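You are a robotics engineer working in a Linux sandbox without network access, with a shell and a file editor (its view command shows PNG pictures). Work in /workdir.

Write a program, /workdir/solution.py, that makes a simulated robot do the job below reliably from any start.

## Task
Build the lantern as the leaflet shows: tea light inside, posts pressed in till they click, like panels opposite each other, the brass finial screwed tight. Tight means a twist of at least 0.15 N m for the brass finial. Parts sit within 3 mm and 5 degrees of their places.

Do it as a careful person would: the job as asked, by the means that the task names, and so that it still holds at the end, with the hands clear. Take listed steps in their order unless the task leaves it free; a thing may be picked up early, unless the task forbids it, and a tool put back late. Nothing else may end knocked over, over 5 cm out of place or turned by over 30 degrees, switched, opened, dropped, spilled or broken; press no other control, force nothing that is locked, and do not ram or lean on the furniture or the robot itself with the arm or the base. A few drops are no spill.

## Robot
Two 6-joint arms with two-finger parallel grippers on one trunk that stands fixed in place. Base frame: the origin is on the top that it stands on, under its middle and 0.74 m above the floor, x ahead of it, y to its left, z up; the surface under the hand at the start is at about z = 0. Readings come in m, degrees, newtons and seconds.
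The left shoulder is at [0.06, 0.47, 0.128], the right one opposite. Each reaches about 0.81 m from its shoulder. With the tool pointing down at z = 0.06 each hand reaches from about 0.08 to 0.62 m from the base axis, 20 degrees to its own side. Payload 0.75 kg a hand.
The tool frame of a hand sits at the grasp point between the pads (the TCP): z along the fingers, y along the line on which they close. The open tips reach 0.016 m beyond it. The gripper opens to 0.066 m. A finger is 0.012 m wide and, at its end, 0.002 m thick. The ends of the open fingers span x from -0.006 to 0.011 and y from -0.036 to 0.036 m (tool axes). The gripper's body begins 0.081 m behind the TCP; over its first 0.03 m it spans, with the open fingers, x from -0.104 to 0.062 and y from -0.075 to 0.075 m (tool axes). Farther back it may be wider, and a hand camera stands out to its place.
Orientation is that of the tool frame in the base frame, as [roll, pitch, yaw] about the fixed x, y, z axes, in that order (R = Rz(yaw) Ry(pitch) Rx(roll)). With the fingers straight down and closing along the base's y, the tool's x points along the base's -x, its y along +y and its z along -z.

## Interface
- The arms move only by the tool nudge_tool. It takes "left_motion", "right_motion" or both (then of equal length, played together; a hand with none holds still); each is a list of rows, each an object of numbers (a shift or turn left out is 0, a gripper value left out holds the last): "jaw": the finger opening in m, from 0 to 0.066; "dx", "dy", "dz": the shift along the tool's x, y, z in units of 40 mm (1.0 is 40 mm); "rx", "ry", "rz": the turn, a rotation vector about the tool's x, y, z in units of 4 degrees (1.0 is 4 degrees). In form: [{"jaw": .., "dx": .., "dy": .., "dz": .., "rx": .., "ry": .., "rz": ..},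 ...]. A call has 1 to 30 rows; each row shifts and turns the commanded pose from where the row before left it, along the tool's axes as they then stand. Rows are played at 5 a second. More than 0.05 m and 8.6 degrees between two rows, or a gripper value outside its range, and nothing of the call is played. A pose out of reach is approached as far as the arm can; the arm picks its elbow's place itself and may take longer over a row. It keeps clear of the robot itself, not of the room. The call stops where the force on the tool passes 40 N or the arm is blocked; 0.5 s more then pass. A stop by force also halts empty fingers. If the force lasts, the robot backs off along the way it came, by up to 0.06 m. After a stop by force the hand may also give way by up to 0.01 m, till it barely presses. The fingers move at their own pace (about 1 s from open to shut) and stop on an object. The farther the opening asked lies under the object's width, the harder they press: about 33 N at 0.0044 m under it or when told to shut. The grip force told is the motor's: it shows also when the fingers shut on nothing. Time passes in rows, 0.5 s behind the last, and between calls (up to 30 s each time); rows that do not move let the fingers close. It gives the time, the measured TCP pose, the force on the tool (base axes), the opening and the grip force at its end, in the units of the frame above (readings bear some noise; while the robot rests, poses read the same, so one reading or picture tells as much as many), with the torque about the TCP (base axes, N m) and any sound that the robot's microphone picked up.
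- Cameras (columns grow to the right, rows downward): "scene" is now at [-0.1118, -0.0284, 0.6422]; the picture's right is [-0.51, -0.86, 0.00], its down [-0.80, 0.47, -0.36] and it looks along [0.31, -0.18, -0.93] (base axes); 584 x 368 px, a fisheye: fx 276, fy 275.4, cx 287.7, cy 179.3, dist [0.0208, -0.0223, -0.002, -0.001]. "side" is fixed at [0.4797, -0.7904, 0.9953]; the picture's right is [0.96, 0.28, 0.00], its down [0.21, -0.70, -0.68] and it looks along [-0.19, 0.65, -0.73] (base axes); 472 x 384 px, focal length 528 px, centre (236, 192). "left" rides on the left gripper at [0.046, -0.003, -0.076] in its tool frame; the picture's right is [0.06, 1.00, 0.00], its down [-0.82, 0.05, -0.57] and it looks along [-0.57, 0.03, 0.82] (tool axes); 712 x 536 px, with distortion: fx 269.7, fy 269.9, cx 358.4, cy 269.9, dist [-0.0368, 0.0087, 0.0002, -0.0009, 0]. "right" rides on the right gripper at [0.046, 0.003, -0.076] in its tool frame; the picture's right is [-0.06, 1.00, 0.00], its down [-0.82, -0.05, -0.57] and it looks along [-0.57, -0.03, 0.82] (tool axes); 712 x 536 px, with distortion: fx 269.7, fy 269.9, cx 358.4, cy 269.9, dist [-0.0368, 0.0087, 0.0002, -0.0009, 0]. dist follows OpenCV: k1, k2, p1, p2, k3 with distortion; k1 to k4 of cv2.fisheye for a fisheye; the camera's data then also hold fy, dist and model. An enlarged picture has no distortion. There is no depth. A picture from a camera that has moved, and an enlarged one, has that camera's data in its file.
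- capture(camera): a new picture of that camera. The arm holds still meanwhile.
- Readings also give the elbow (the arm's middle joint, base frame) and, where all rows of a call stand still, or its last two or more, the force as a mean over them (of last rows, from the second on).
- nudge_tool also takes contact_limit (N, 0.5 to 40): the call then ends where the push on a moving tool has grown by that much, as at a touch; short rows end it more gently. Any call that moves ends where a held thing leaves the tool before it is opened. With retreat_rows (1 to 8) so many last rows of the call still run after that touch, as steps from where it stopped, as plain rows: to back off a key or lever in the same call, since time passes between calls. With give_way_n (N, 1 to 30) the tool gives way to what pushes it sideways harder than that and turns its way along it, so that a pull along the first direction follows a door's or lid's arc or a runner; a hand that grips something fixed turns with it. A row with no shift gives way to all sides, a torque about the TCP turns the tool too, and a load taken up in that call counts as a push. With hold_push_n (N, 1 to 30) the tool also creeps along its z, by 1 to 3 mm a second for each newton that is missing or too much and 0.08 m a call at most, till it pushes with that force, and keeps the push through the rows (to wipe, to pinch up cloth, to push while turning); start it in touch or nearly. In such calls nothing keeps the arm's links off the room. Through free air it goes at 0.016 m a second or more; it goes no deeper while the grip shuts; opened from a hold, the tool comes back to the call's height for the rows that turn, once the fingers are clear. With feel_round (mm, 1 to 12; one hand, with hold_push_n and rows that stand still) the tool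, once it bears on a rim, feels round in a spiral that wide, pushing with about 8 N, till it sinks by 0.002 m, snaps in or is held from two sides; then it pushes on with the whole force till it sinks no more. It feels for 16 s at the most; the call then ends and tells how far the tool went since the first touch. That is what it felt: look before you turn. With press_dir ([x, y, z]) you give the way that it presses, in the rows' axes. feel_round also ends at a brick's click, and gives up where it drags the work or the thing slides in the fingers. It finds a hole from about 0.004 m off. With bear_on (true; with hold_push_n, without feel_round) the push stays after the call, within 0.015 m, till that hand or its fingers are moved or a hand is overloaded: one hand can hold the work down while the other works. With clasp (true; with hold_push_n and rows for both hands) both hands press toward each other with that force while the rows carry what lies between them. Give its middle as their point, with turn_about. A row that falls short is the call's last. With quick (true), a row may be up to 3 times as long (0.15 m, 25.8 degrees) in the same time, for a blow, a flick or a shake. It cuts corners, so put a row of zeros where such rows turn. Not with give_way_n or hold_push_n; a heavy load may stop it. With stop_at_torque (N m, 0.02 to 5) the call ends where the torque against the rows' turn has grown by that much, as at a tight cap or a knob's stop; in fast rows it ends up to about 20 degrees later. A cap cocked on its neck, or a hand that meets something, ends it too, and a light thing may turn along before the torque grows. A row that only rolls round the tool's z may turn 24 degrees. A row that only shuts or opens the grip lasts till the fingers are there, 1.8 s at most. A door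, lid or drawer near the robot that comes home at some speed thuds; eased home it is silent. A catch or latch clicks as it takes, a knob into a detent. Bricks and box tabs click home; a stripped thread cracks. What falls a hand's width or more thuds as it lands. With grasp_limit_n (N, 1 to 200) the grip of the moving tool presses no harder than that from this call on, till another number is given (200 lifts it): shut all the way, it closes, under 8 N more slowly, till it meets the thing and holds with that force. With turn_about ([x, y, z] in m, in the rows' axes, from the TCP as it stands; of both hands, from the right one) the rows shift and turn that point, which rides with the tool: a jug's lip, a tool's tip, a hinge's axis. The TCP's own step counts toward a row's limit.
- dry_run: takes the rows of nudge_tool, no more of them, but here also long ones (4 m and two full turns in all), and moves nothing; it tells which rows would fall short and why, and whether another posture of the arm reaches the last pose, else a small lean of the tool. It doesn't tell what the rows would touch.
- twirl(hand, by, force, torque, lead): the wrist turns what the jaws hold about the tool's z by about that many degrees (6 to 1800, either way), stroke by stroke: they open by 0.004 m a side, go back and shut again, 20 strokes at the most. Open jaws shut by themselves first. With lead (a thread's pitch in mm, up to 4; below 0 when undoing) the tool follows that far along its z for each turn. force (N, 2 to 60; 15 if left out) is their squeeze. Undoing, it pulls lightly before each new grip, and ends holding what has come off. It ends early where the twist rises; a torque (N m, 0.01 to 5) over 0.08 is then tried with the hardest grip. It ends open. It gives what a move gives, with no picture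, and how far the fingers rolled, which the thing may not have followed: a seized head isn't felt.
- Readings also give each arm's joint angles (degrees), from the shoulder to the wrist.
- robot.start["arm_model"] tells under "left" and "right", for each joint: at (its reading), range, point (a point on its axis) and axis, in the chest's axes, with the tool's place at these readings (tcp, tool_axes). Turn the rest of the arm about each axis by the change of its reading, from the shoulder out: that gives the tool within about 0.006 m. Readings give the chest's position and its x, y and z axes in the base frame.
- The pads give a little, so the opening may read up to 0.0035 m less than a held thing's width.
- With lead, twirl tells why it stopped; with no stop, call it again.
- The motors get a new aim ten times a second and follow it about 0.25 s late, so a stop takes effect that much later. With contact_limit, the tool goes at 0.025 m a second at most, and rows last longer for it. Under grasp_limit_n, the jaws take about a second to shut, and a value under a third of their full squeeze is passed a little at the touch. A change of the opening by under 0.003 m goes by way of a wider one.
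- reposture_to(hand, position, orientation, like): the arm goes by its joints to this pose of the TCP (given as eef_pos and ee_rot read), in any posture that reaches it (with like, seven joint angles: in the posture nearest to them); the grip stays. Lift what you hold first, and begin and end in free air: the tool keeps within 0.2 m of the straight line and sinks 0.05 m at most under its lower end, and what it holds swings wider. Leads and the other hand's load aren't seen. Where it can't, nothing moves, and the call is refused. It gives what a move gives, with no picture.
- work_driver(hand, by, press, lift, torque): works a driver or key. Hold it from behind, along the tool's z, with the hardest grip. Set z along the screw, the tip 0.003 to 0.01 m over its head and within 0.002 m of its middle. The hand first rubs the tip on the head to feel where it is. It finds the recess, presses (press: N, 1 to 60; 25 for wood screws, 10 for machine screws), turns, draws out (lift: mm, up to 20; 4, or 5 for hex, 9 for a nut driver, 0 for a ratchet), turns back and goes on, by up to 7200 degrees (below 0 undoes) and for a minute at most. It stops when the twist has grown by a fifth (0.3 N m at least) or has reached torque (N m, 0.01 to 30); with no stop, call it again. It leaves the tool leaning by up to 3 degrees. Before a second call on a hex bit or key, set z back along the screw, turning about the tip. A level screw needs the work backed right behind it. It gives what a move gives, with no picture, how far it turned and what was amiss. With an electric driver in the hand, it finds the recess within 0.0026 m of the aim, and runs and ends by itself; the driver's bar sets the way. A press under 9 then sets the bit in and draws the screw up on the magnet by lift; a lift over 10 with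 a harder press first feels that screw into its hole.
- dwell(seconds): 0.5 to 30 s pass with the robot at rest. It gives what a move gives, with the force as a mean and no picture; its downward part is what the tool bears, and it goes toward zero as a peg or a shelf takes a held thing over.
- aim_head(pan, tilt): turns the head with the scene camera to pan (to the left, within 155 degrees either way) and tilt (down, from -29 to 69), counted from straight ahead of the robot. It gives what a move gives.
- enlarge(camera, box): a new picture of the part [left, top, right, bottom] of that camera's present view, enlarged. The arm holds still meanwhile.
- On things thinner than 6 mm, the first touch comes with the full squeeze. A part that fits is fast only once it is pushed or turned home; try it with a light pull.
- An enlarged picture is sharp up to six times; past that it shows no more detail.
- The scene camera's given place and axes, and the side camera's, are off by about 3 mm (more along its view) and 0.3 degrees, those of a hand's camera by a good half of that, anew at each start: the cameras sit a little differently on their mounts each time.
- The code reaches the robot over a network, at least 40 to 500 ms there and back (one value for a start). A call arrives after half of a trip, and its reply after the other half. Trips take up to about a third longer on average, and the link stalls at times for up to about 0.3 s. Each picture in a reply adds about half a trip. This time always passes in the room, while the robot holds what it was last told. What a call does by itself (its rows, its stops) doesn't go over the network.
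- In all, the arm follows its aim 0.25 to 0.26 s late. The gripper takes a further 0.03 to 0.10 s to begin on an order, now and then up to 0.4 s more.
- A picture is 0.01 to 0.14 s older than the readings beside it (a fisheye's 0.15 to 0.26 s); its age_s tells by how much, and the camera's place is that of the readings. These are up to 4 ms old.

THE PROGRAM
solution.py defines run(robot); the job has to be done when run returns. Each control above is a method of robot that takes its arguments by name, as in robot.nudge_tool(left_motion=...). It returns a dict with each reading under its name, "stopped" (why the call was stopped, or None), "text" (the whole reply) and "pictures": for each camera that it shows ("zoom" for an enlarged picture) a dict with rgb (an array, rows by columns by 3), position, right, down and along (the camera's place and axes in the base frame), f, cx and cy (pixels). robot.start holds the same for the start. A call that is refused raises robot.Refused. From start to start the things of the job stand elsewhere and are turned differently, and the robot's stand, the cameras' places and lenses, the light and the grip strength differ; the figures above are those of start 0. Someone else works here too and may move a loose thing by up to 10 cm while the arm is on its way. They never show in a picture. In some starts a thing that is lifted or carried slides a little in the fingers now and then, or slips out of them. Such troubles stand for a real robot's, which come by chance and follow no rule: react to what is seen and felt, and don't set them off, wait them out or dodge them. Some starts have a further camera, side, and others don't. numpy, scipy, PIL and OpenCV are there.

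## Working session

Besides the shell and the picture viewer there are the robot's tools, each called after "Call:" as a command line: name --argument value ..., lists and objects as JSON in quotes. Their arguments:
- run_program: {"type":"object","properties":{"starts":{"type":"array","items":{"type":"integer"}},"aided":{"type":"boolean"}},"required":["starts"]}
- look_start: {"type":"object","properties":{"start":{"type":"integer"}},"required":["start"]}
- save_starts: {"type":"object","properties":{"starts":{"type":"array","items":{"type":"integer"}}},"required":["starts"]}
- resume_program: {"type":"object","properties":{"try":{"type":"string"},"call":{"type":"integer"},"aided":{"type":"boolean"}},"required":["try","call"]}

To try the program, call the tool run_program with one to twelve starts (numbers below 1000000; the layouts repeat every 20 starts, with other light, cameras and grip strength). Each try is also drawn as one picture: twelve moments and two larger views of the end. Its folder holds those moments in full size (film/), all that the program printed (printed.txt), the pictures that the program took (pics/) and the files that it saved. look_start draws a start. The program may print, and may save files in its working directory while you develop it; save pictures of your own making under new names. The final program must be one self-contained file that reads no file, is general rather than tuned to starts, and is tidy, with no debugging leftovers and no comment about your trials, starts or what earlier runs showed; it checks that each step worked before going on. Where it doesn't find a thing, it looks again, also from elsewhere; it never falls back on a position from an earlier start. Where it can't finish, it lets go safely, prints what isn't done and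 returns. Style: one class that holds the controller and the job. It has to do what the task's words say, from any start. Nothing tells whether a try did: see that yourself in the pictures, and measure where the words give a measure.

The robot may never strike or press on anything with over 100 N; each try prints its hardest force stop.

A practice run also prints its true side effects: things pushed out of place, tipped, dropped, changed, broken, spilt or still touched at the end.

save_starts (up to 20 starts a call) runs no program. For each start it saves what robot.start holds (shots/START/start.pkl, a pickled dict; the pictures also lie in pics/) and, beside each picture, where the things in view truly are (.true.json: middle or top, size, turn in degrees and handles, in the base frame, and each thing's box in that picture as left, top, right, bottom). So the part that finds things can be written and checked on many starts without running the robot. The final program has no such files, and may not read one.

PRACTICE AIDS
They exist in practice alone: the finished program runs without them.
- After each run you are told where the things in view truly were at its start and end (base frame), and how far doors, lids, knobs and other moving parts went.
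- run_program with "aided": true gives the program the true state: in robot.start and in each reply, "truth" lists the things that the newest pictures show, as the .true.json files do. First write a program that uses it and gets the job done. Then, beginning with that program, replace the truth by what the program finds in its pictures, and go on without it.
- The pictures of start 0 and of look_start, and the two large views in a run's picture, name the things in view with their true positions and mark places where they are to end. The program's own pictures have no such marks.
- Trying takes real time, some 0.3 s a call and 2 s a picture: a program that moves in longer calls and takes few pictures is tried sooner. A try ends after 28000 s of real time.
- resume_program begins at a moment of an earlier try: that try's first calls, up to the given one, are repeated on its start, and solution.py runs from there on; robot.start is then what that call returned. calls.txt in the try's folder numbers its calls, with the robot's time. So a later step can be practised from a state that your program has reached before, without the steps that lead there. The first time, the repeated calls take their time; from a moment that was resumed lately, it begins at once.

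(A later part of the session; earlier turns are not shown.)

```bash
cd /workdir; cat dev/build.sh; echo ----; cat dev/dv.py; echo ----; cat dev/devtail.py; echo ----; cat dev/truth.py; echo ----; cat dev/xs.py; echo ----; cat dev/xi.py; echo ----; cat dev/e15.py; echo; echo ----; cat dev/e16.py
```

```text
#!/bin/sh
cd /workdir; cat src/*.py dev/dv.py dev/truth.py dev/devtail.py "$@" > solution.py; python3 -m py_compile solution.py
----
def draw(view,items,scale=1.0,crop=None):
    im=(255*(view.rgb/255)**0.7).astype(np.uint8); pts=[]
    for form,frame in items:
        eye=view.lens[:3,3]; le=carry(inverse(frame),eye)
        fc=np.einsum("nkj,nj->nk",form.faces,unit(le-form.points)); cr=(form.faces[:,0]*form.faces[:,1]).sum(1)
        k=(fc.max(1)>0)&((fc.min(1)<0)|(cr<0.6)|(cr>0.9999)); P=carry(frame,form.points)
        k&=in_sight(form.points,le,form.solids)&in_sight(P,eye,view.screens)&within(view,pixels(view,P)); pts.append(pixels(view,P[k]))
    pts=np.concatenate(pts); lo=np.zeros(2,int)
    if crop and len(pts):
        lo=np.maximum(pts.min(0)-20,0).astype(int); hi=(pts.max(0)+20).astype(int); im=im[lo[1]:hi[1],lo[0]:hi[0]]; scale=crop/max(im.shape[:2])
    elif crop: scale=crop/max(im.shape[:2])
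    im=cv2.resize(im,None,fx=scale,fy=scale,interpolation=cv2.INTER_CUBIC)
    for u in (pts-lo+0.5)*scale-0.5: cv2.circle(im,(int(u[0]*16),int(u[1]*16)),12,(255,0,255),-1,cv2.LINE_AA,4)
    if crop: im=np.pad(im[:crop,:crop],((0,max(0,crop-im.shape[0])),(0,max(0,crop-im.shape[1])),(0,0)))
    return im
def sheet(ims,cols,path):
    H=max(i.shape[0] for i in ims); W=max(i.shape[1] for i in ims)
    ims=[np.pad(i,((0,H-i.shape[0]),(0,W-i.shape[1]),(0,0))) for i in ims]; ims+=[ims[0]*0]*(-len(ims)%cols)
    cv2.imwrite(path,np.vstack([np.hstack(ims[i:i+cols]) for i in range(0,len(ims),cols)])[...,::-1])
def mm(T): return np.round(np.r_[T[:3,3]*1000,Rotation.from_matrix(T[:3,:3]).as_euler('xyz',degrees=True)],1)
def gmm(A,B): return np.round(gap(A,B)*[1e3,1e3,1e3,57.3,57.3,57.3],1)
np.set_printoptions(precision=2,suppress=True,linewidth=220)
----


import pickle, time, os
class Dev(Lantern):
    log=[]; count=0; t0=time.time()
    def ask(self,control,**kw):
        try: r=super().ask(control,**kw)
        finally: Dev.count+=1
        Dev.log.append(dict(n=Dev.count,name=control,kw=kw,r={k:v for k,v in r.items() if k!='pictures'},aim={h:a.aim.copy() for h,a in self.arms.items()}))
        if r.get('stopped'): self.note('STOP',control,r['stopped'])
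        if r.get('heard'): self.note('HEARD',r['heard'])
        return r
    def note(self,*a): print(f"[{Dev.count} {self.readings['clock']:.0f}s]",*a,file=open('notes.txt','a'))
    def check(self,tag):
        pickle.dump({k:v for k,v in self.__dict__.items() if k!='robot'},open(f'ck_{tag}.pkl','wb')); self.note('checkpoint',tag)
    def restore(self,path):
        self.__dict__.update(pickle.load(open(path,'rb'))); self.readings.update(self.robot.start)
    def measure(self,name,guess,spread,views):
        r=super().measure(name,guess,spread,views)
        self.note('fit',name,mm(r.pose),'d',gmm(guess,r.pose),round(float(r.match),2),r.points)
        sheet([draw(v,[(self.parts[name].shape,r.pose)],crop=400) for v in views],len(views),f'fit_{Dev.count:03d}_{name.replace(" ","")}.png')
        return r
    def dump(self): pickle.dump(Dev.log,open('log.pkl','wb')); print('real',round(time.time()-Dev.t0))
def run(robot):
    x=Dev(robot)
    try: main(x)
    finally: x.dump()
def resumed(robot,path):
    x=Dev.__new__(Dev); x.robot=robot; x.restore(path); return x
----
NAMES={'battery tea light':'tea light','lantern roof':'roof','copper roof step':'copper step','black roof step':'black step','brass finial':'finial'}
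def true_parts(things):
    tr={t['name']:t for t in things}; b=np.array(tr['lantern base']['centre'])*[1,1,0]; P={}
    P['base']=pose(UP*MAT)
    for k,n in NAMES.items():
        t=tr[k]; c=np.array(t['centre'])-b; h=t['size'][2]; tilt=t.get('tilt',0)
        if tilt>45: R=pose(turn=(0,0,t['yaw']))@pose(turn=(0,tilt,0))
        elif tilt>3: R=pose(turn=(0,-tilt,0) if c[0]<-0.09 else (-tilt,0,0))@pose(turn=(0,0,t['yaw']))
        else: R=pose(turn=(0,0,t['yaw']))
        P[n]=pose(c)@R@pose(UP*-h/2)
    for i,(a,y) in enumerate([(5,225),(-50,225),(5,170),(-50,170)]): P[f'post {i+1}']=pose(np.array([a,y,9])*MM)
    for n,a in zip(('tree panel 1','tree panel 2','sunburst panel 1','sunburst panel 2'),[-57,47,-5,99]): P[n]=pose(np.array([a,-205,9])*MM,(0,0,90))
    return b,P
def kind(n): return n.rstrip(' 1234')
----
def setup(x,hands=HANDS):
    for h in HANDS:
        q=x.posture(h); e=x.joints(h,x.parking(h)); x.follow(h,list(np.linspace(q,e,12)[1:]),jaw=0.066)
    x.find_board(); x.note('stand',mm(x.stand))
    b,P=true_parts(x.robot.start['truth']+x.readings['truth'])
    for n,p in P.items():
        if n!='base': x.parts[n]=new_part(kind(n),p)
    for h,s in zip(HANDS,(1,-1)):
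        if h not in hands: continue
        for yaw,tilt,at in((-90,0,(0.0,0.15,0.22)),(-20,-15,(0.08,0.17,0.21)),(-110,25,(0.03,0.12,0.19))):
            T=grasp(yaw*s,tilt,np.array(at)*[1,s,1]); x.travel(h,T); x.look(h,on_plane(x.tool(h)@x.arms[h].mount,np.array([0,-0.25,1]))[0],480)
        x.park(h)
def truth(x,*names):
    r=x.ask('capture',camera='scene')
    return [(t['name'][-5:],np.round(np.array(t['centre'])*1000).astype(int).tolist(),t.get('tilt')) for t in r['truth'] if any(n in t['name'] for n in names)]
----
def insert_post(self, plan):
    hand, part = plan.hand, self.parts[plan.name]
    turn = inverse(self.parts["base"].pose @ self.steps[0][1]) @ plan.goal
    self.travel(hand, raised(plan.goal, part.shape.rims[0] + HOVER) @ inverse(part.hold))
    goal = self.inspect(hand) @ turn; rim=0.010
    now=lambda: self.tool(hand) @ part.hold
    for attempt in range(6):
        if attempt and attempt%2==0:
            self.lower(hand, goal, rim, rim + 0.005, 0.004); goal = self.inspect(hand) @ turn
        way = np.sign(goal[:3,3]-self.parts['base'].pose[:3,3])*[1,1,0]*(-1)**attempt
        lean = np.cross(UP,way)*3*DEG
        at=lambda s,z: moved(goal,np.r_[way*s*MM+UP*(rim+z*MM),lean])@inverse(part.hold)
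        self.approach(hand, at(-1.7,1.0), UP * 0.006, part.hold[:3, 3], 0.3, 1.3 * MM)
        self.note('aimed',gmm(goal,now()))
        self.follow(hand,[self.posture_for(hand,at(-1.7,z)) for z in (0,-1.5,-3,-4)],gain=0)
        self.note('touch',gmm(goal,now()),self.readings[hand + "_wrist_force"])
        for s in (-0.5,0.7,1.9,3.1):
            if self.height(hand,goal)<rim-0.002: break
            self.follow(hand,[self.posture_for(hand,at(v,-4.5)) for v in (s-0.8,s-0.4,s)],gain=0)
            self.note('sweep',s,gmm(goal,now()),self.readings[hand + "_wrist_force"])
        if self.height(hand,goal)<rim-0.002: break
        self.follow(hand,[self.posture_for(hand,at(s,z)) for s,z in ((1.5,-2),(0,0),(-1,3))],gain=0)
    else: raise Unfinished('no')
    goal[:2,3]=now()[:2,3]; clicks=self.clicks
    self.glide(hand,raised(goal,0.005)@inverse(part.hold),0.004,gain=0); self.note('upright',gmm(goal,now()))
    self.lower(hand, goal, 0.004, -0.001, 0.003); self.note('down', gmm(goal, now()), self.readings[hand + "_wrist_force"])
    for force in (3,6,9,12,18,24):
        if self.clicks > clicks: break
        self.bear_down(hand, goal @ inverse(part.hold), part.hold[:3, 3], force)
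        self.note('pressed', force, gmm(goal, now()), self.readings[hand + "_wrist_force"])
    self.let_go(hand)
Dev.insert=insert_post
----
def tr(x,h,names=('brass finial','lantern roof','lantern base')):
    r=x.ask('capture',camera='scene'); T={t['name']:t for t in r['truth']}
    return [(np.round(np.array(T[n]['centre'])*1000).astype(int).tolist(),int(T[n].get('yaw'))) for n in names if n in T]
def posts(x):
    r=x.ask('capture',camera='scene'); return [(np.round(np.array(t['centre'])*1000).astype(int).tolist(),t.get('tilt')) for t in r['truth'] if 'post' in t['name']]
def brief(x,h):
    r=x.readings
    return (round(x.posture(h)[5]/DEG,1),r[h+'_width'],r[h+'_wrist_force'],r[h+'_wrist_torque'][2])
def setup(x):
    for h in HANDS:
        q=x.posture(h); e=x.joints(h,x.parking(h)); x.follow(h,list(np.linspace(q,e,12)[1:]),jaw=0.066)
    views=[x.find_board()]; x.note('stand',mm(x.stand))
    b,P=true_parts(x.robot.start['truth']+x.readings['truth'])
    views+=[x.look('scene',np.array([-0.02,y,0]),180) for y in (0.17,-0.17)]
    for n,p in P.items():
        if n!='base': x.parts[n]=new_part(kind(n),p)
    for h,s in zip(HANDS,(1,-1)):
        for yaw,tilt,at in((-90,0,(0.0,0.15,0.22)),(-20,-15,(0.08,0.17,0.21)),(-110,25,(0.03,0.12,0.19))):
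            T=grasp(yaw*s,tilt,np.array(at)*[1,s,1]); x.travel(h,T); views.append(x.look(h,on_plane(x.tool(h)@x.arms[h].mount,np.array([0,-0.25,1]))[0],480))
        x.park(h)
    pickle.dump((views,P,x.stand),open('survey.pkl','wb'))
def main(x):
    setup(x)
    while len(x.steps)>3: h=x.fit_next()
    x.note('posts',x.clicks,posts(x)); x.press_posts(); x.note('posts',x.clicks,posts(x))
    while x.steps: h=x.fit_next()
    part=x.parts['finial']; a=x.arms[h]; seat=part.pose
    now=x.tool(h)@part.hold; goal=now.copy(); goal[:3,3]=seat[:3,3]
    x.lower(h,goal,0.007,0.003,0.002); x.note('lowered',gmm(seat,x.tool(h)@part.hold),brief(x,h),tr(x,h))
    middle=carry(seat,UP*0.022); stops=0
    for stroke in range(12):
        x.bear_down(h,x.tool_at(h,a.planned) if stroke else x.tool(h),PAD,12); track=[x.tool(h)[:2,3]]; stopped=False
        while not stopped and a.planned[5]<149*DEG:
            stopped=x.roll(h,min(150-a.planned[5]/DEG,60),5 if stroke<5 else 2,stop_at_torque=0.25); track.append(x.tool(h)[:2,3])
            x.note('turn',gmm(seat,x.tool(h))[:3],brief(x,h))
        x.note('stroke',stroke,tr(x,h))
        if stopped:
            x.note(x.readings['text'][-400:]); stops+=1
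        elif len(track)>5: middle[:2]=np.mean(track,0)
        x.rest(h); x.set_jaw(h,0.035); x.note('opened',tr(x,h))
        x.roll(h,-150-a.planned[5]/DEG,23)
        if not stroke: g=x.tool_at(h,a.planned)
        g[:3,3]=middle
        x.approach(h,g,UP*0.004,np.zeros(3),slack=1.0*MM)
        x.set_jaw(h,0); x.note('grip',gmm(g,x.tool(h)),brief(x,h))
        if stops: break
    x.bear_down(h,g,PAD,12)
    for j in range(14):
        if x.roll(h,1.5,1.5): break
        x.note('more',np.round((a.planned-x.posture(h))/DEG,2)[5],brief(x,h),tr(x,h))
        if x.readings[h+'_wrist_torque'][2]>0.65: break
    x.rest(h); x.set_jaw(h,0.04); x.draw_back(h); x.note('end',tr(x,h),x.clicks,posts(x))
    x.press_posts(); x.note('posts',x.clicks,posts(x))
    for h in HANDS: x.park(h)
    x.note('end',tr(x,h),x.clicks,posts(x))

----
def main(x):
    setup(x)
    x.steps=x.steps[1:]; seat=x.steps[3][1]
    for k in range(4): x.fit_next()
    x.park('right'); h='left'; a=x.arms[h]; P=x.parts['base'].pose@seat; r=x.readings
    def post(): return [t[1:] for t in truth(x,'post') if np.hypot(*(np.array(t[1][:2])-carry(inverse(x.stand),P[:3,3])[:2]*1000))<30]
    x.note('post',post(),x.clicks)
    for cyc,(height,side,yaw) in enumerate(((0.108,1,-90),(0.108,-1,-90),(0.06,1,-90),(0.108,1,0))):
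        T=P@grasp(yaw,0 if height>0.1 else 30,UP*(height+0.007))@pose((0,side*0.008,0))
        x.travel(h,T@pose(UP*-0.04),0.042); x.glide(h,T@pose(UP*-0.006)); x.approach(h,T,T[:3,2]*-0.006); x.rest(h); T0=x.tool(h)
        x.note('cycle',cyc,gmm(T,T0))
        for w in np.arange(0.034,0.018,-0.001):
            c=x.clicks; x.set_jaw(h,w)
            y=carry(inverse(x.tool(h)),carry(P,UP*height))[1]
            x.note('w',round(w*1e3),r[h+'_width'],'over',round((abs(y)+0.008-r[h+'_width']/2)*1e3,1),'F',r[h+'_grip_force'],r[h+'_wrist_force'])
            if x.clicks!=c: break
        x.note('popped',post()); x.set_jaw(h,0.042); x.glide(h,T@pose(UP*-0.04)); x.note('left',post(),x.clicks)
        T=P@grasp(-90,0,UP*(0.116+0.007+0.002))
        x.travel(h,T@pose(UP*-0.02),0.02); x.glide(h,T@pose(UP*-0.006)); x.approach(h,T,T[:3,2]*-0.005,slack=0.8*MM); x.set_jaw(h,0.0085)
        q=x.posture(h); a.planned=q; a.way=np.zeros(6); x.note('over pin',gmm(T,x.tool(h)))
        for f in (0,3,5,7,9,12,15,18):
            fr=x.links(h,q); lev=np.array([np.cross(F[:3,:3]@ax,carry(fr[7],PAD)-F[:3,3])[2] for F,ax in zip(fr[1:],JOINT_AXES)])
            x.follow(h,[q,q],gain=0,push=-f*lev/STIFFNESS+np.eye(6)[1]*0.55*DEG); x.note('push',f,gmm(T,x.tool(h)),r[h+'_wrist_force'],x.clicks)
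            if x.clicks>0 and f>=(0,9,12,0,15)[cyc]: break
        x.set_jaw(h,0.02); x.glide(h,T@pose(UP*-0.02),0.01); x.note('lifted',post(),x.clicks)
```

```bash
cd /workdir; cat dev/mock.py; cat dev/n.sh; cat dev/lg.py; cat dev/p1.py; tail -n 90 runs/025_start52/notes.txt | cut -c1-220
```

```text
"""Kinematic smoke test: python3 dev/mock.py START (uses solution.py with perfect senses)"""
import sys,os,pickle,json,glob
exec(open('/workdir/solution.py').read())
s=int(sys.argv[1]); d=pickle.load(open(f'/workdir/shots/{s}/start.pkl','rb'))
d['truth']=[t for f in glob.glob(f'/workdir/shots/{s}/pics/*.true.json') for t in json.load(open(f))['things']]
os.makedirs('/tmp/mock',exist_ok=True); os.chdir('/tmp/mock')
FRICTION*=0
class Rob:
    start=d
    def __init__(s): s.r={k:v for k,v in d.items() if k!='pictures'}; s.T={}
    def reply(s): s.r['clock']+=1; return dict(s.r,stopped=None,text='',pictures={})
    def nudge_tool(s,**kw):
        for h in HANDS:
            T=s.T.get(h,X.read_pose(h))
            for row in kw.get(h+'_motion',[]):
                v=np.array([row.get(k,0) for k in('dx','dy','dz','rx','ry','rz')]); assert np.linalg.norm(v[:3])*0.04<0.05 and (np.linalg.norm(v[3:])*4<8.6 or (abs(v[5])*4<24 and not v[:5].any()))
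                T=T@pose(v[:3]*0.04,v[3:]*4)
                if 'jaw' in row:
                    assert 0<=row['jaw']<=0.066
                    near=min(X.parts.values(),key=lambda p:np.linalg.norm((p.pose-X.stand@T)[:2,3])+(p.seat is not None)) if row['jaw']==0 else None
                    s.r[h+'_width']=getattr(near.shape,'width',0) if near else row['jaw']
            s.T[h]=T; s.r[h+'_eef_pos']=T[:3,3].tolist(); s.r[h+'_ee_rot']=Rotation.from_matrix(T[:3,:3]).as_euler('xyz',degrees=True).tolist()
        return s.reply()
    def capture(s,**kw): return s.reply()
class M(Dev):
    def find_board(x):
        b,P=true_parts(d['truth']); x.stand=pose(-b); x.parts['base']=new_part('base',P['base']); x.parts['base'].seat=np.eye(4)
    def look(x,camera,target,span): return SimpleNamespace(camera=camera,located=True)
    def measure(x,name,guess,spread,views): return SimpleNamespace(pose=guess,match=0.4,points=200,covariance=np.eye(6)*1e-8)
    def check(x,tag): pass
X=M(Rob()); main(X); print('calls',Dev.count,'real',time.time()-Dev.t0)
sed 's/  */ /g; s/\[ /[/g' runs/$1/notes.txt | cut -c1-170
import sys,pickle
exec(''.join(open(f'/workdir/src/{n}.py').read() for n in('a_geom','b_vision','c_arm'))+'\n'+open('/workdir/dev/dv.py').read())
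run,h,a,b=sys.argv[1],sys.argv[2],int(sys.argv[3]),int(sys.argv[4])
L=pickle.load(open(f'/workdir/runs/{run}/log.pkl','rb')); s=int(run.split('start')[1])%20
x=Lantern(SimpleNamespace(start=pickle.load(open(f'/workdir/shots/{s}/start.pkl','rb'))))
for e in L[a-1:b]:
    if e['name'] in('enlarge','capture'): continue
    x.readings.update(e['r']); T=x.read_pose(h); rows=e['kw'].get(h+'_motion',[])
    print(e['n'],len(rows),{k:v for k,v in e['kw'].items() if 'motion' not in k and k!='press_dir'},'at',np.round(T[:3,3]*1e3,1),'aim-read',gmm(T,e['aim'][h]),'lag',np.round((x.joints(h,e['aim'][h])-x.posture(h))/DEG,2),'F',e['r'][h+'_wrist_force'],(e['r']['text'].split('head pan, tilt')[1].split('\n',1)[1:] or [''])[0][:150].replace('\n',' ') if len(sys.argv)>5 else '')
import sys,pickle,time,json,glob
exec(''.join(open(f'src/{n}.py').read() for n in('a_geom','b_vision','c_arm','d_plan'))+'\n'+open('dev/dv.py').read()+open('dev/truth.py').read())
def world(s):
    d=pickle.load(open(f'shots/{s}/start.pkl','rb')); x=Lantern(SimpleNamespace(start=d))
    b,P=true_parts([t for f in glob.glob(f'shots/{s}/pics/*.true.json') for t in json.load(open(f))['things']])
    x.stand=pose(-b); x.parts={n:new_part(kind(n),p) for n,p in P.items()}
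    return x,b
def desc(x,p):
    T=x.parts[p.name].pose@p.grip; G=p.goal@p.grip
    f=lambda T:f'{np.arctan2(-T[0,1],T[1,1])/DEG:.0f}/{180-lean_of(T):.0f}'
    return f'{p.name[:2]}{p.name[-1]}:{p.hand[0]} {f(T)}>{f(G)} {p.strain:.1f}'
def detour(x,n,out):
    p=x.plan_detour(n,x.parts[n].pose,x.fixtures()+x.part_solids([n]))
    if not p: out.append('**FAIL '+n); return False
    out.append('{'+desc(x,p)+f' at {np.round(p.goal[:2,3]*1000)} lean {lean_of(p.goal):.0f}'+'}')
    x.parts[n].pose=p.goal if lean_of(p.goal)>LYING else resting(x.parts[n].shape,p.goal[:3,3],yaw_of(p.goal),0); return True
def job(x):
    out=[]
    for n in ('roof','copper step','black step','finial'):
        P=x.parts[n].pose
        if np.hypot(*P[:2,3])<0.2 and not x.plan_fitting(n,P,2.8) : out.append('{early'); detour(x,n,out)
    while x.steps:
        names=[n for n,p in x.parts.items() if p.kind==x.steps[0][0] and p.seat is None]
        for k in range(4):
            best=None
            for n in names: best=x.plan_fitting(n,x.parts[n].pose,best.strain if best else np.inf) or best
            if best: out.append(desc(x,best)); break
            if not detour(x,names[0],out): break
        p=x.parts[best.name if best else names[0]]; p.seat=x.steps.pop(0)[1]; p.pose=x.parts['base'].pose@p.seat
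    return out
if __name__=='__main__':
  for s in map(int,sys.argv[1:]):
    x,b=world(s); t=time.time(); out=job(x)
    print(s,b[:2],f'{time.time()-t:.0f}s',' | '.join(out),flush=True)
[475 1211s] opened [([85, 178, 15], -79), ([106, 168, 45], -65), ([215, 58, 20], -90)]
[477 1218s] near [-0.1  0.2 -0.8] [0.1 0.3 0. ]
[478 1220s] grip [-0.2  0.4 -1.   0.3  0.  -0.1] (np.float64(-150.2), 0.0, [0.7, 0.6, 1.8], 0.05)
[480 1228s] turn [-11.8  21.4   4.8] (np.float64(-90.1), 0.0, [-2.0, 3.2, 0.2], 0.1)
[481 1235s] turn [-11.7  21.2   4.1] (np.float64(-30.3), 0.0, [3.4, -7.5, 4.2], 0.09)
[482 1242s] turn [-11.5  22.5   3.8] (np.float64(29.5), 0.0, [-0.1, 1.1, -0.3], 0.09)
[483 1249s] turn [-11.4  22.2   3.6] (np.float64(89.6), 0.0, [1.6, -4.0, 1.6], 0.12)
[484 1256s] turn [-11.1  21.3   3.3] (np.float64(149.7), 0.0, [1.7, -3.2, 2.0], 0.09)
[485 1256s] stroke 9 [([85, 178, 15], -79), ([106, 168, 45], -65), ([215, 58, 20], -90)]
[488 1259s] opened [([85, 178, 15], -79), ([106, 168, 45], -65), ([215, 58, 20], -90)]
[490 1266s] near [ 1.  -0.3 -0. ] [-0.  -0.  -0.1]
[491 1268s] near [-0.8  0.1 -0.2] [0.1 0.1 0. ]
[492 1270s] grip [-0.9  0.3 -0.4  0.1 -0.2 -0.1] (np.float64(-150.4), 0.0, [-0.4, 1.0, 0.4], 0.06)
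[494 1278s] turn [-13.3  23.3   4.1] (np.float64(-90.3), 0.0, [0.5, -4.1, 2.5], 0.08)
[495 1286s] turn [-13.3  23.9   3.7] (np.float64(-30.5), 0.0, [1.6, -4.9, 2.5], 0.1)
[496 1292s] turn [-13.1  25.7   4. ] (np.float64(29.6), 0.0, [-1.5, 1.4, -0.5], 0.1)
[497 1300s] turn [-12.3  25.    3.8] (np.float64(89.6), 0.0, [-1.0, 1.5, -0.6], 0.08)
[498 1307s] turn [-13.2  24.1   3.5] (np.float64(149.9), 0.0, [0.0, 0.6, -0.1], 0.05)
[499 1307s] stroke 10 [([85, 178, 15], -79), ([106, 168, 45], -65), ([215, 58, 20], -90)]
[502 1310s] opened [([85, 178, 15], -79), ([106, 168, 45], -65), ([215, 58, 20], -90)]
[504 1317s] near [ 0.4 -0.4 -1.3] [ 0.1 -0.  -0.1]
[505 1319s] near [-0.6  0.3  2.1] [-0.1 -0.   0. ]
[506 1321s] near [ 0.1  0.  -0.7] [-0.2 -0.3  0. ]
[507 1323s] grip [-0.4  0.8 -1.  -0.1 -0.2 -0.2] (np.float64(-150.3), 0.0, [-1.6, 3.0, 0.9], 0.07)
[509 1331s] turn [-14.7  26.1   4.7] (np.float64(-90.5), 0.0, [0.6, -0.9, 2.9], 0.12)
[510 1338s] turn [-15.1  27.9   4.3] (np.float64(-30.7), 0.0, [-0.9, 2.4, -0.1], 0.1)
[511 1345s] turn [-14.7  27.7   3.7] (np.float64(29.7), 0.0, [0.1, -0.6, 1.5], 0.11)
[512 1352s] turn [-14.3  28.4   3.5] (np.float64(89.6), 0.0, [-0.3, 1.6, -0.9], 0.08)
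[513 1359s] turn [-14.7  26.7   3.5] (np.float64(149.7), 0.0, [-0.3, -1.3, 0.6], 0.06)
[514 1359s] stroke 11 [([85, 178, 15], -79), ([106, 168, 45], -65), ([215, 58, 20], -90)]
[517 1363s] opened [([85, 178, 15], -79), ([106, 168, 45], -65), ([215, 58, 20], -90)]
[519 1370s] near [-0.2  0.7  1.4] [ 0.  -0.1 -0.1]
[520 1372s] near [ 0.1 -0.2  1. ] [-0.3  0.1  0. ]
[521 1374s] grip [-0.4 -0.2 -0.6 -0.1 -0.1 -0.2] (np.float64(-150.3), 0.0, [1.1, -3.2, 3.9], 0.04)
[524 1376s] more 0.13 (np.float64(-149.0), 0.0, [2.0, -2.5, 3.6], 0.09) [([85, 178, 15], -79), ([106, 168, 45], -65), ([215, 58, 20], -90)]
[526 1378s] more -0.11 (np.float64(-147.3), 0.0, [-0.5, 3.3, 1.1], 0.1) [([85, 178, 15], -79), ([106, 168, 45], -65), ([215, 58, 20], -90)]
[528 1380s] more 0.2 (np.float64(-146.1), 0.0, [-1.1, 2.8, 1.0], 0.12) [([85, 178, 15], -79), ([106, 168, 45], -65), ([215, 58, 20], -90)]
[530 1382s] more 0.08 (np.float64(-144.5), 0.0, [-2.2, 6.8, -2.4], 0.09) [([85, 178, 15], -79), ([106, 168, 45], -65), ([215, 58, 20], -90)]
[532 1384s] more 0.26 (np.float64(-143.2), 0.0, [0.7, -1.1, 1.6], 0.11) [([85, 178, 15], -79), ([106, 168, 45], -65), ([215, 58, 20], -90)]
[534 1386s] more -0.1 (np.float64(-141.3), 0.0, [-1.2, 3.8, -0.7], 0.09) [([85, 178, 15], -79), ([106, 168, 45], -65), ([215, 58, 20], -90)]
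[536 1388s] more 0.42 (np.float64(-140.3), 0.0, [0.6, -0.6, 1.8], 0.1) [([85, 178, 15], -79), ([106, 168, 45], -65), ([215, 58, 20], -90)]
[538 1390s] more 0.12 (np.float64(-138.5), 0.0, [0.4, -2.1, 2.1], 0.11) [([85, 178, 15], -79), ([106, 168, 45], -65), ([215, 58, 20], -90)]
[540 1392s] more -0.05 (np.float64(-136.9), 0.0, [-1.8, 1.9, 0.3], 0.08) [([85, 178, 15], -79), ([106, 168, 45], -65), ([215, 58, 20], -90)]
[542 1394s] more 0.32 (np.float64(-135.7), 0.0, [0.4, -0.9, 1.1], 0.09) [([85, 178, 15], -79), ([106, 168, 45], -65), ([215, 58, 20], -90)]
[544 1396s] more -0.05 (np.float64(-133.9), 0.0, [-1.7, 2.3, -1.2], 0.08) [([85, 178, 15], -79), ([106, 168, 45], -65), ([215, 58, 20], -90)]
[546 1398s] more 0.34 (np.float64(-132.7), 0.0, [0.6, -1.4, 1.1], 0.09) [([85, 178, 15], -79), ([106, 168, 45], -65), ([215, 58, 20], -90)]
[548 1400s] more 0.24 (np.float64(-131.1), 0.0, [0.7, -1.6, 1.9], 0.09) [([85, 178, 15], -79), ([106, 168, 45], -65), ([215, 58, 20], -90)]
[550 1402s] more 0.21 (np.float64(-129.6), 0.0, [-2.7, 5.1, -1.9], 0.11) [([85, 178, 15], -79), ([106, 168, 45], -65), ([215, 58, 20], -90)]
[555 1407s] end [([85, 178, 15], -79), ([106, 168, 45], -65), ([215, 58, 20], -90)] -1 [([273, 111, 86], 11), ([124, 190, 20], 90), ([168, 4, 86], 6), ([266, 2, 85], 8)]
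[555 1407s] PRESS 1 -1 10 left [ 41.9 -41.7 164.8 180.    0.  120. ] 0.5 -1
[559 1423s] near [-1.8 -2.1 -0.8] [ 0.2 -0.1 -0.4]
[560 1425s] near [-0.  -0.5 -2.5] [0.1 0.4 0.3]
[562 1428s] pressed [  0.6   0.5 -16.4   1.5   0.4  -0.4] [0.8, -2.4, 3.9] -1
[563 1430s] PRESS -1 -1 10 left [-42.1 -41.3 164.8 180.    0.  120. ] 0.5 -1
[566 1438s] near [1.8 0.1 2.8] [-0.5 -0.   0.4]
[567 1440s] near [ 0.3 -0.2  3.5] [-0.4 -0.2  0.3]
[569 1444s] pressed [ -0.6   3.5 -11.4   1.    0.1  -0.1] [1.5, -2.7, 4.1] -1
[570 1446s] PRESS 1 1 10 left [ 42.3  42.3 164.8 180.    0.  120. ] 0.5 -1
[573 1455s] near [-0.2 -1.2  1. ] [-0.2  0.1 -0.1]
[575 1458s] pressed [ -1.1  -1.  -14.6   1.7   0.2  -0.1] [2.5, -1.2, 4.6] -1
[576 1460s] PRESS -1 1 10 left [-41.7  42.7 164.7 180.    0.  120. ] 0.5 -1
[579 1468s] near [1.9 0.4 3.4] [-0.5 -0.2  0.2]
[580 1470s] near [-0.2 -0.2  1.5] [-0.4 -0.1  0.2]
[582 1474s] pressed [  0.2   0.  -13.7   1.7   0.2   0.1] [0.8, 1.5, 2.1] -1
[583 1476s] PRESS 1 -1 16 left [ 41.9 -41.7 164.8 180.    0.  120. ] 0.5 -1
[586 1486s] near [-0.8 -0.7 -2.1] [0.1 0.  0. ]
[588 1489s] pressed [ -1.1   2.4 -29.9   3.    1.   -0. ] [1.9, -1.5, 4.8] -1
[589 1492s] PRESS -1 -1 16 left [-42.1 -41.3 164.8 180.    0.  120. ] 0.5 -1
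[592 1499s] near [1.3 1.  1. ] [-0.4 -0.1  0.2]
[594 1502s] pressed [  0.3   6.1 -17.    2.2   0.2   0.3] [-0.4, -0.3, 2.7] -1
[595 1505s] PRESS 1 1 16 left [ 42.3  42.3 164.8 180.    0.  120. ] 0.5 -1
[598 1514s] near [-1.3 -1.4  0.9] [-0.5 -0.1  0.1]
[600 1517s] pressed [ -0.6   5.1 -24.8   2.6   1.    0. ] [-0.8, -2.3, 4.8] -1
[601 1520s] PRESS -1 1 16 left [-41.7  42.7 164.7 180.    0.  120. ] 0.5 -1
[604 1527s] near [1.8 0.7 1. ] [-0.2 -0.3  0.3]
[606 1530s] pressed [ -0.1   5.2 -16.3   1.8   0.   -0.4] [0.3, -1.1, 4.8] -1
[607 1533s] PRESS 1 -1 22 left [ 41.9 -41.7 164.8 180.    0.  120. ] 0.5 -1
[610 1542s] near [-0.8 -0.3  2.4] [-0.1  0.1  0. ]
[612 1546s] pressed [ -3.4   2.9 -40.    3.7   1.3  -0. ] [1.3, -2.5, 4.9] -1
[613 1549s] PRESS -1 -1 22 left [-42.1 -41.3 164.8 180.    0.  120. ] 0.5 -1
[616 1557s] near [1.1 0.1 0.1] [-0.4 -0.1  0.4]
[618 1560s] pressed [ -1.6   6.3 -27.2   2.7   0.4  -0.5] [1.1, -1.8, 4.4] -1
[619 1563s] PRESS 1 1 22 left [ 42.3  42.3 164.8 180.    0.  120. ] 0.5 -1
[622 1572s] near [ 0.1 -1.1  1.8] [-0.1 -0.1 -0. ]
[624 1575s] pressed [ -4.1   5.5 -29.5   3.1   1.8  -0.1] [1.5, -0.7, 3.1] -1
[625 1578s] PRESS -1 1 22 left [-41.7  42.7 164.7 180.    0.  120. ] 0.5 -1
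[628 1585s] near [1.5 0.3 2.5] [-0.6 -0.3  0.1]
[630 1589s] pressed [ -0.3   7.9 -25.    3.5   0.6   0. ] [0.5, -0.9, 3.7] -1
[632 1591s] posts -1 [([272, 111, 87], 10), ([124, 190, 20], 90), ([167, 4, 86], 6), ([266, 2, 85], 8)]
[635 1597s] end [([85, 178, 15], -79), ([106, 168, 45], -65)] -1 [([272, 111, 87], 10), ([124, 190, 20], 90), ([167, 4, 86], 6), ([266, 2, 85], 8)]
```

```bash
cd /workdir; sh dev/n.sh 025_start52 | awk -F'[][ ]' '$2>=235 && $2<=375' | grep -v " near " | cut -c1-200
```

```text
[235 580s] PRESS -1 1 10 left [-43.7 41.5 165.1 180. 0. 120. ] 0.5 1
[239 589s] HEARD snap
[240 590s] pressed [-0.1 0.3 -2.2 -0.2 -0.3 0.2] [0.0, 0.5, 7.2] 2
[241 592s] PRESS 1 -1 16 left [40.5 -42.3 165.3 180. 0. 120. ] 0.5 2
[245 602s] HEARD pop
[246 604s] HEARD snap
[246 604s] pressed [-0.2 -2. -3.1 -0.2 -0.4 -0.1] [-3.1, 8.3, 14.8] 2
[247 606s] HEARD pop
[247 606s] PRESS -1 -1 16 left [-43.5 -42.5 165.2 180. 0. 120. ] 0.5 1
[251 615s] HEARD pop
[252 616s] HEARD snap
[252 616s] pressed [0.6 1.2 -3. 0.1 -0.4 0.6] [2.9, -9.4, 16.6] 1
[253 618s] PRESS 1 1 16 left [40.3 41.7 165.2 180. 0. 120. ] 0.5 1
[257 629s] HEARD snap
[258 630s] pressed [-1.5 -1.2 -3.3 -0.2 -0.1 -0.2] [-1.4, 3.5, 12.9] 2
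[259 632s] HEARD pop
[259 632s] PRESS -1 1 16 left [-43.7 41.5 165.1 180. 0. 120. ] 0.5 1
[263 641s] HEARD snap
[264 643s] pressed [0.2 -0.5 -2.1 -0.2 0.1 0. ] [1.6, -1.9, 14.1] 2
[265 644s] PRESS 1 -1 22 left [40.5 -42.3 165.3 180. 0. 120. ] 0.5 2
[270 657s] HEARD snap
[271 659s] pressed [1.7 0.2 -3.3 -0.4 -0.2 -0.1] [3.1, -3.4, 24.3] 3
[272 661s] HEARD pop, pop
[272 661s] PRESS -1 -1 22 left [-43.5 -42.5 165.2 180. 0. 120. ] 0.5 1
[276 670s] HEARD snap
[277 671s] HEARD pop
[277 671s] pressed [0.5 -0.8 -3.2 -0.1 0.4 0.4] [-4.1, 12.5, 23.6] 1
[278 673s] HEARD pop
[278 673s] PRESS 1 1 22 left [40.3 41.7 165.2 180. 0. 120. ] 0.5 0
[282 684s] HEARD snap
[283 685s] pressed [0. -0.4 -3.3 0.2 -0.2 0.2] [-2.2, 9.1, 21.8] 1
[284 687s] HEARD pop
[284 687s] PRESS -1 1 22 left [-43.7 41.5 165.1 180. 0. 120. ] 0.5 0
[288 696s] HEARD snap
[289 698s] pressed [0.6 -0.1 -2.6 -0. -0.4 -0.4] [-0.5, 4.7, 17.1] 1
[291 700s] posts 1 [([263, 103, 83], 0), ([167, 103, 83], 0), ([167, 7, 83], 0), ([263, 7, 83], 0)]
[291 700s] PLAN copper step right [-107.5 -228.8 28.5 -167.7 29. -138.4] 1.1
[294 713s] fit copper step [-101.6 -229. 8.9 14.3 -10.8 -53.7] d [-1.4 -1. -0.4 -0.2 0.2 0.6] 0.38 128
[297 720s] gripped [0.8 -0.4 -0.1 -0.2 -0.2 0. ] 0.0408
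[302 733s] fit copper step [-4.2 4.4 205.6 -1.7 0.5 1. ] d [-1.2 0.6 -0.9 -2. 0.5 0.1] 0.36 163
[302 733s] fit roof [-1.4 1.3 137.1 -0. -0. -0. ] d [0.7 0.8 -0. 0. 0. -0.1] 0.31 484
[306 744s] TRY copper step 0.035 [0.5 -0. 36.6 -0.1 0.1 -0.3] [-1.6 -0.2 29.8 0. 0. 0.2] [5.8, 20.2, 6.7] IN
[308 748s] TRY copper step 0.023 [0.1 0. 24.1 0. -0.2 0. ] [0.3 0.3 21. 0.1 -0.2 -0. ] [5.7, 17.3, 5.1] IN
[309 750s] HEARD pop
[309 750s] down [-0.2 -0.5 -0.3 -0.1 -0.1 -0.2] [4.9, 16.7, 2.0]
[310 752s] pressed 4 [-0.5 -0.8 -0.2 -0.1 -0.2 0.2] [3.0, 3.5, 0.5]
[313 757s] checkpoint 2
[313 757s] PLAN black step left [-72.3 290.5 27.9 180. -30. 152. ] 1.8
[316 768s] fit black step [-77.4 294.4 9.1 0. 0. -118. ] d [-0.4 1.4 0.1 0. -0. -0. ] 0.36 128
[319 774s] gripped [-0.6 -0.4 -1. 0.1 0.3 -0.2] 0.0268
[323 782s] fit black step [-2.2 4.8 202.5 0.3 0.7 -89.7] d [-0.4 0.4 0.4 -0.4 -0.3 0.2] 0.37 203
[323 782s] fit roof [-0.5 1.1 136.7 -0. -0. 0. ] d [0.9 -0.3 -0.3 -0. 0. 0. ] 0.39 516
[328 796s] TRY black step 0.023 [0.6 0.1 22.5 0.3 0.3 0.3] [-0.3 -0.1 18. 0.1 0.2 -0.3] [9.5, -15.8, 3.9] IN
[333 806s] TRY black step 0.011 [0.2 -0.2 13.7 -0.2 -0.2 -0.3] [-0.4 -0.3 6.9 -0.1 -0.2 -0.3] [9.4, -12.8, 3.3] IN
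[334 808s] down [-1.1 -0.4 0.7 -0.2 -0. -0.1] [7.1, -12.6, 7.7]
[335 809s] pressed 4 [-1. 0.3 0.4 -0.1 -0.2 -0.1] [-1.4, 2.5, 2.5]
[338 816s] checkpoint 1
[338 816s] PLAN finial left [-40.8 133. 28. -180. 0. -100. ] 2.0
[340 824s] fit finial [-41. 133. 9. -0.4 -0.1 -10.4] d [-0. 1. 0. -0.4 -0. -0.4] 0.23 156
[345 835s] gripped [-0.2 -0.1 -0.1 -0.1 -0.1 -0.2] 0.023
[350 851s] fit finial [-2.9 0.5 203.2 -0.2 0.7 179.9] d [-0.1 0.4 -1.4 0.1 -0.6 -0. ] 0.27 141
[350 851s] fit roof [-0.4 1.3 136.7 -0. -0. -0.3] d [0.1 0.3 -0.1 0. 0. -0.3] 0.31 473
[353 859s] TRY finial 0.011 [0.3 0.1 11.7 0.5 0.1 0.2] [-0.1 -0.2 4.6 0.1 0. 0.1] [5.4, -13.4, 5.0] IN
[353 859s] checkpoint 0
[355 861s] lowered [-0.3 -0.8 4.1 0.4 -0.6 -180. ] (np.float64(19.0), 0.023, [5.1, -12.7, 7.8], -0.1) [([215, 56, 206], -179), ([215, 56, 164], 180), ([215, 55, 20], -90)
[357 867s] HEARD snap
[357 867s] turn [-1.1 -0.5 22.8] (np.float64(78.3), 0.0229, [2.8, -3.4, 13.7], 0.11)
[358 870s] HEARD pop
[358 870s] turn [-0.6 -0.8 21.8] (np.float64(138.4), 0.0229, [1.0, -3.2, 12.8], 0.09)
[359 872s] turn [-0.6 -0.3 20.6] (np.float64(149.6), 0.0224, [-0.6, 1.0, 8.0], 0.09)
[360 872s] stroke 0 [([215, 55, 206], 60), ([215, 55, 164], 180), ([215, 55, 20], -90)]
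[361 874s] HEARD pop
[363 876s] opened [([215, 55, 206], 62), ([215, 55, 165], 180), ([215, 55, 20], -90)]
[366 884s] grip [-0.2 0. 0.1 -0. 0.1 0. ] (np.float64(-149.9), 0.0216, [4.0, -8.7, 3.7], 0.1)
[367 885s] HEARD snap
[368 889s] HEARD pop
[368 889s] turn [0. 0.5 21.2] (np.float64(-89.7), 0.0216, [2.9, -4.5, 11.4], 0.07)
[369 892s] turn [-1.8 1. 20.1] (np.float64(-30.0), 0.0216, [0.3, 0.6, 8.7], 0.12)
[370 896s] turn [-1.6 1.2 18.3] (np.float64(30.0), 0.0216, [1.4, -6.0, 10.9], 0.12)
[371 899s] turn [-1.1 1.4 17.5] (np.float64(89.9), 0.0216, [0.2, 1.2, 5.3], 0.16)
[372 903s] turn [-0.5 1.1 17.4] (np.float64(149.6), 0.0215, [-0.2, -0.8, 6.8], 0.2)
[373 903s] stroke 1 [([213, 58, 205], 117), ([213, 58, 165], 178), ([214, 56, 20], -90)]
[374 905s] HEARD snap
```

View /workdir/runs/025_start52/film.png

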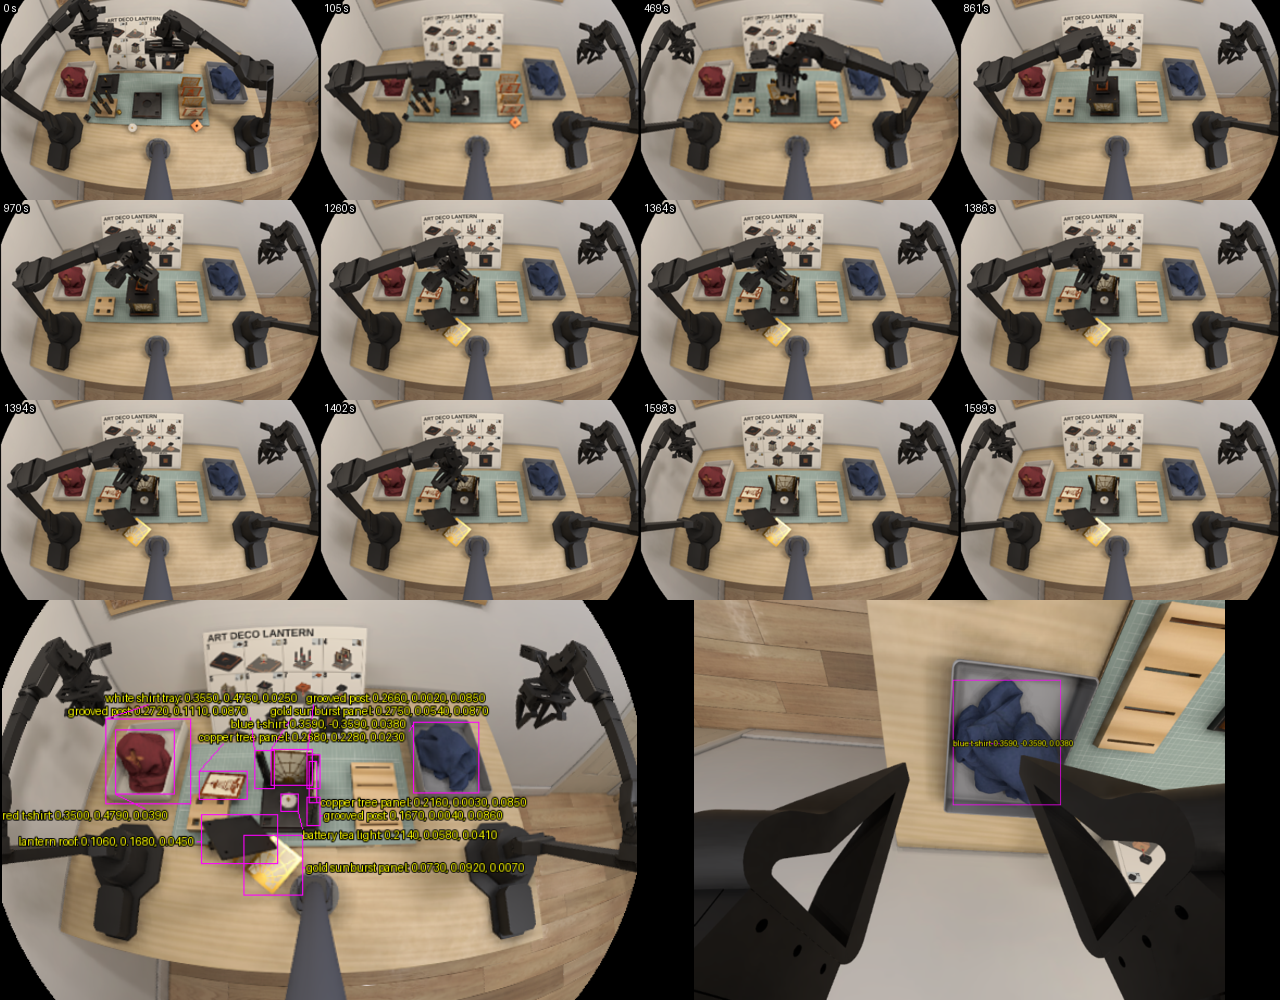

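```bash
cd /workdir; sh dev/n.sh 025_start52 | awk -F'[][ ]' '$2>=374 && $2<=440' | sed 's/np.float64//' | cut -c1-200
```

```text
[374 905s] HEARD snap
[376 906s] opened [([214, 56, 205], 117), ([214, 56, 165], 180), ([214, 56, 20], -90)]
[377 911s] HEARD pop
[378 913s] near [-0. 0.1 -1.8] [0.2 0.3 0.1]
[379 915s] near [0.2 -0.2 -1. ] [0.1 0.1 0. ]
[380 917s] grip [0.3 0.5 -1.3 -0.2 -0.2 -0.1] ((-149.9), 0.0229, [2.2, -3.7, -0.1], 0.14)
[382 922s] turn [-0.9 1.3 19.6] ((-90.3), 0.0229, [3.1, -6.7, 11.0], 0.12)
[383 925s] turn [-2.9 2.4 17.7] ((-30.0), 0.0214, [1.3, -3.1, 6.7], 0.13)
[384 928s] turn [-2.4 3. 17.4] ((29.9), 0.0215, [1.4, -3.5, 8.6], 0.18)
[385 932s] turn [-0.8 3.4 17.6] ((90.0), 0.0215, [-1.5, 2.8, 3.4], 0.21)
[386 935s] turn [-1.1 2. 17.6] ((149.5), 0.0215, [0.3, -2.3, 6.8], 0.24)
[387 935s] stroke 2 [([213, 59, 204], 162), ([213, 59, 165], 178), ([214, 56, 20], -91)]
[390 939s] opened [([213, 57, 204], 163), ([213, 57, 165], 179), ([214, 56, 20], -91)]
[392 946s] near [0.5 0.1 0.4] [-0.2 -0.3 0. ]
[393 947s] grip [0.4 0.2 0.4 -0.2 -0.3 -0.1] ((-149.9), 0.0233, [2.9, -6.6, 0.9], 0.12)
[394 948s] HEARD snap
[395 952s] HEARD snap
[395 952s] turn [-0.2 3.4 19.2] ((-90.0), 0.0225, [1.5, -3.2, 1.5], 0.16)
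[396 955s] HEARD pop, pop
[396 955s] turn [-1.8 3. 17.8] ((-30.1), 0.021, [2.6, -3.9, 7.6], 0.17)
[397 960s] turn [-2.6 4.2 18.1] ((29.8), 0.021, [2.0, -2.7, 7.1], 0.18)
[398 963s] turn [-2.8 3.6 17.6] ((89.9), 0.021, [-0.9, 1.5, 4.6], 0.26)
[399 967s] turn [-2. 3.9 17.7] ((149.7), 0.021, [3.5, -6.3, 10.9], 0.23)
[400 967s] stroke 3 [([213, 59, 203], -153), ([213, 59, 165], 179), ([214, 58, 20], -90)]
[403 970s] opened [([213, 59, 203], -153), ([213, 59, 165], 180), ([214, 58, 20], -90)]
[405 977s] near [-4.6 -1.9 0.4] [-0.4 0.1 -0.7]
[406 979s] near [-2.3 -1.1 1.4] [-0.4 0.1 -0.3]
[407 981s] near [-1.4 0.2 2.8] [-0. -0. 0.1]
[408 983s] near [-1. -0.6 1.5] [-0.5 -0. -0.1]
[409 985s] grip [-1.4 0.5 1.1 -0.2 0. -0.4] ((-149.7), 0.0, [-0.4, -2.0, 0.1], 0.1)
[411 990s] turn [-7.8 4.7 18.3] ((-90.1), 0.0, [-3.1, -2.4, 11.7], 0.15)
[412 994s] turn [-7.5 7.5 16.8] ((-29.8), 0.0, [-5.3, 2.9, 7.9], 0.15)
[413 997s] turn [-2.3 9.2 10.2] ((30.2), 0.0, [-1.8, 1.8, 2.9], 0.07)
[414 1001s] turn [-3.4 8.9 9.3] ((90.2), 0.0, [-1.6, -2.9, 5.0], 0.13)
[415 1004s] turn [-2.1 8.7 8.8] ((150.1), 0.0, [-1.5, 0.1, 1.8], 0.11)
[416 1004s] stroke 4 [([244, 52, 209], -142), ([241, 56, 171], -177), ([215, 58, 20], -90)]
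[419 1008s] opened [([255, 59, 210], -146), ([250, 63, 172], 179), ([215, 58, 20], -90)]
[421 1015s] near [4.5 2.2 -3.5] [0.7 -0.1 0.5]
[422 1017s] near [2.6 1. -2.1] [0.3 -0.1 0.1]
[423 1019s] near [0.9 0.9 -0. ] [0.2 0. 0.1]
[424 1022s] near [0.1 1.3 0.9] [0.3 0.1 0.1]
[425 1023s] grip [0.8 1.2 -0.6 0.1 -0.1 0. ] ((-150.0), 0.0001, [2.7, -8.5, 0.2], 0.09)
[427 1032s] turn [-6.2 10.5 9.8] ((-90.1), 0.0001, [-0.9, 1.3, 0.5], 0.1)
[428 1039s] turn [-6.6 11.3 9.8] ((-30.1), 0.0001, [-1.9, 5.6, -2.2], 0.12)
[429 1046s] turn [-6.4 11.6 9.7] ((29.8), 0.0001, [0.3, -0.7, -0.4], 0.1)
[430 1053s] turn [-5.9 11.7 9.6] ((89.9), 0.0001, [-1.7, 3.5, -0.6], 0.06)
[431 1060s] turn [-5.4 11.2 9.4] ((149.7), 0.0001, [-1.7, 7.0, -3.3], 0.12)
[432 1060s] stroke 5 [([85, 178, 15], -79), ([106, 168, 45], -65), ([215, 58, 20], -90)]
[435 1063s] opened [([85, 178, 15], -79), ([106, 168, 45], -65), ([215, 58, 20], -90)]
[437 1070s] near [0.5 0.1 -0.1] [-0.3 0. -0.3]
[438 1072s] grip [0.2 0.5 -0.4 0. -0.3 -0.5] ((-149.7), 0.0, [-0.2, 2.3, -0.1], 0.08)
[440 1080s] turn [-7.2 13.7 4.8] ((-90.1), 0.0, [-1.4, 4.8, 0.5], 0.05)
```

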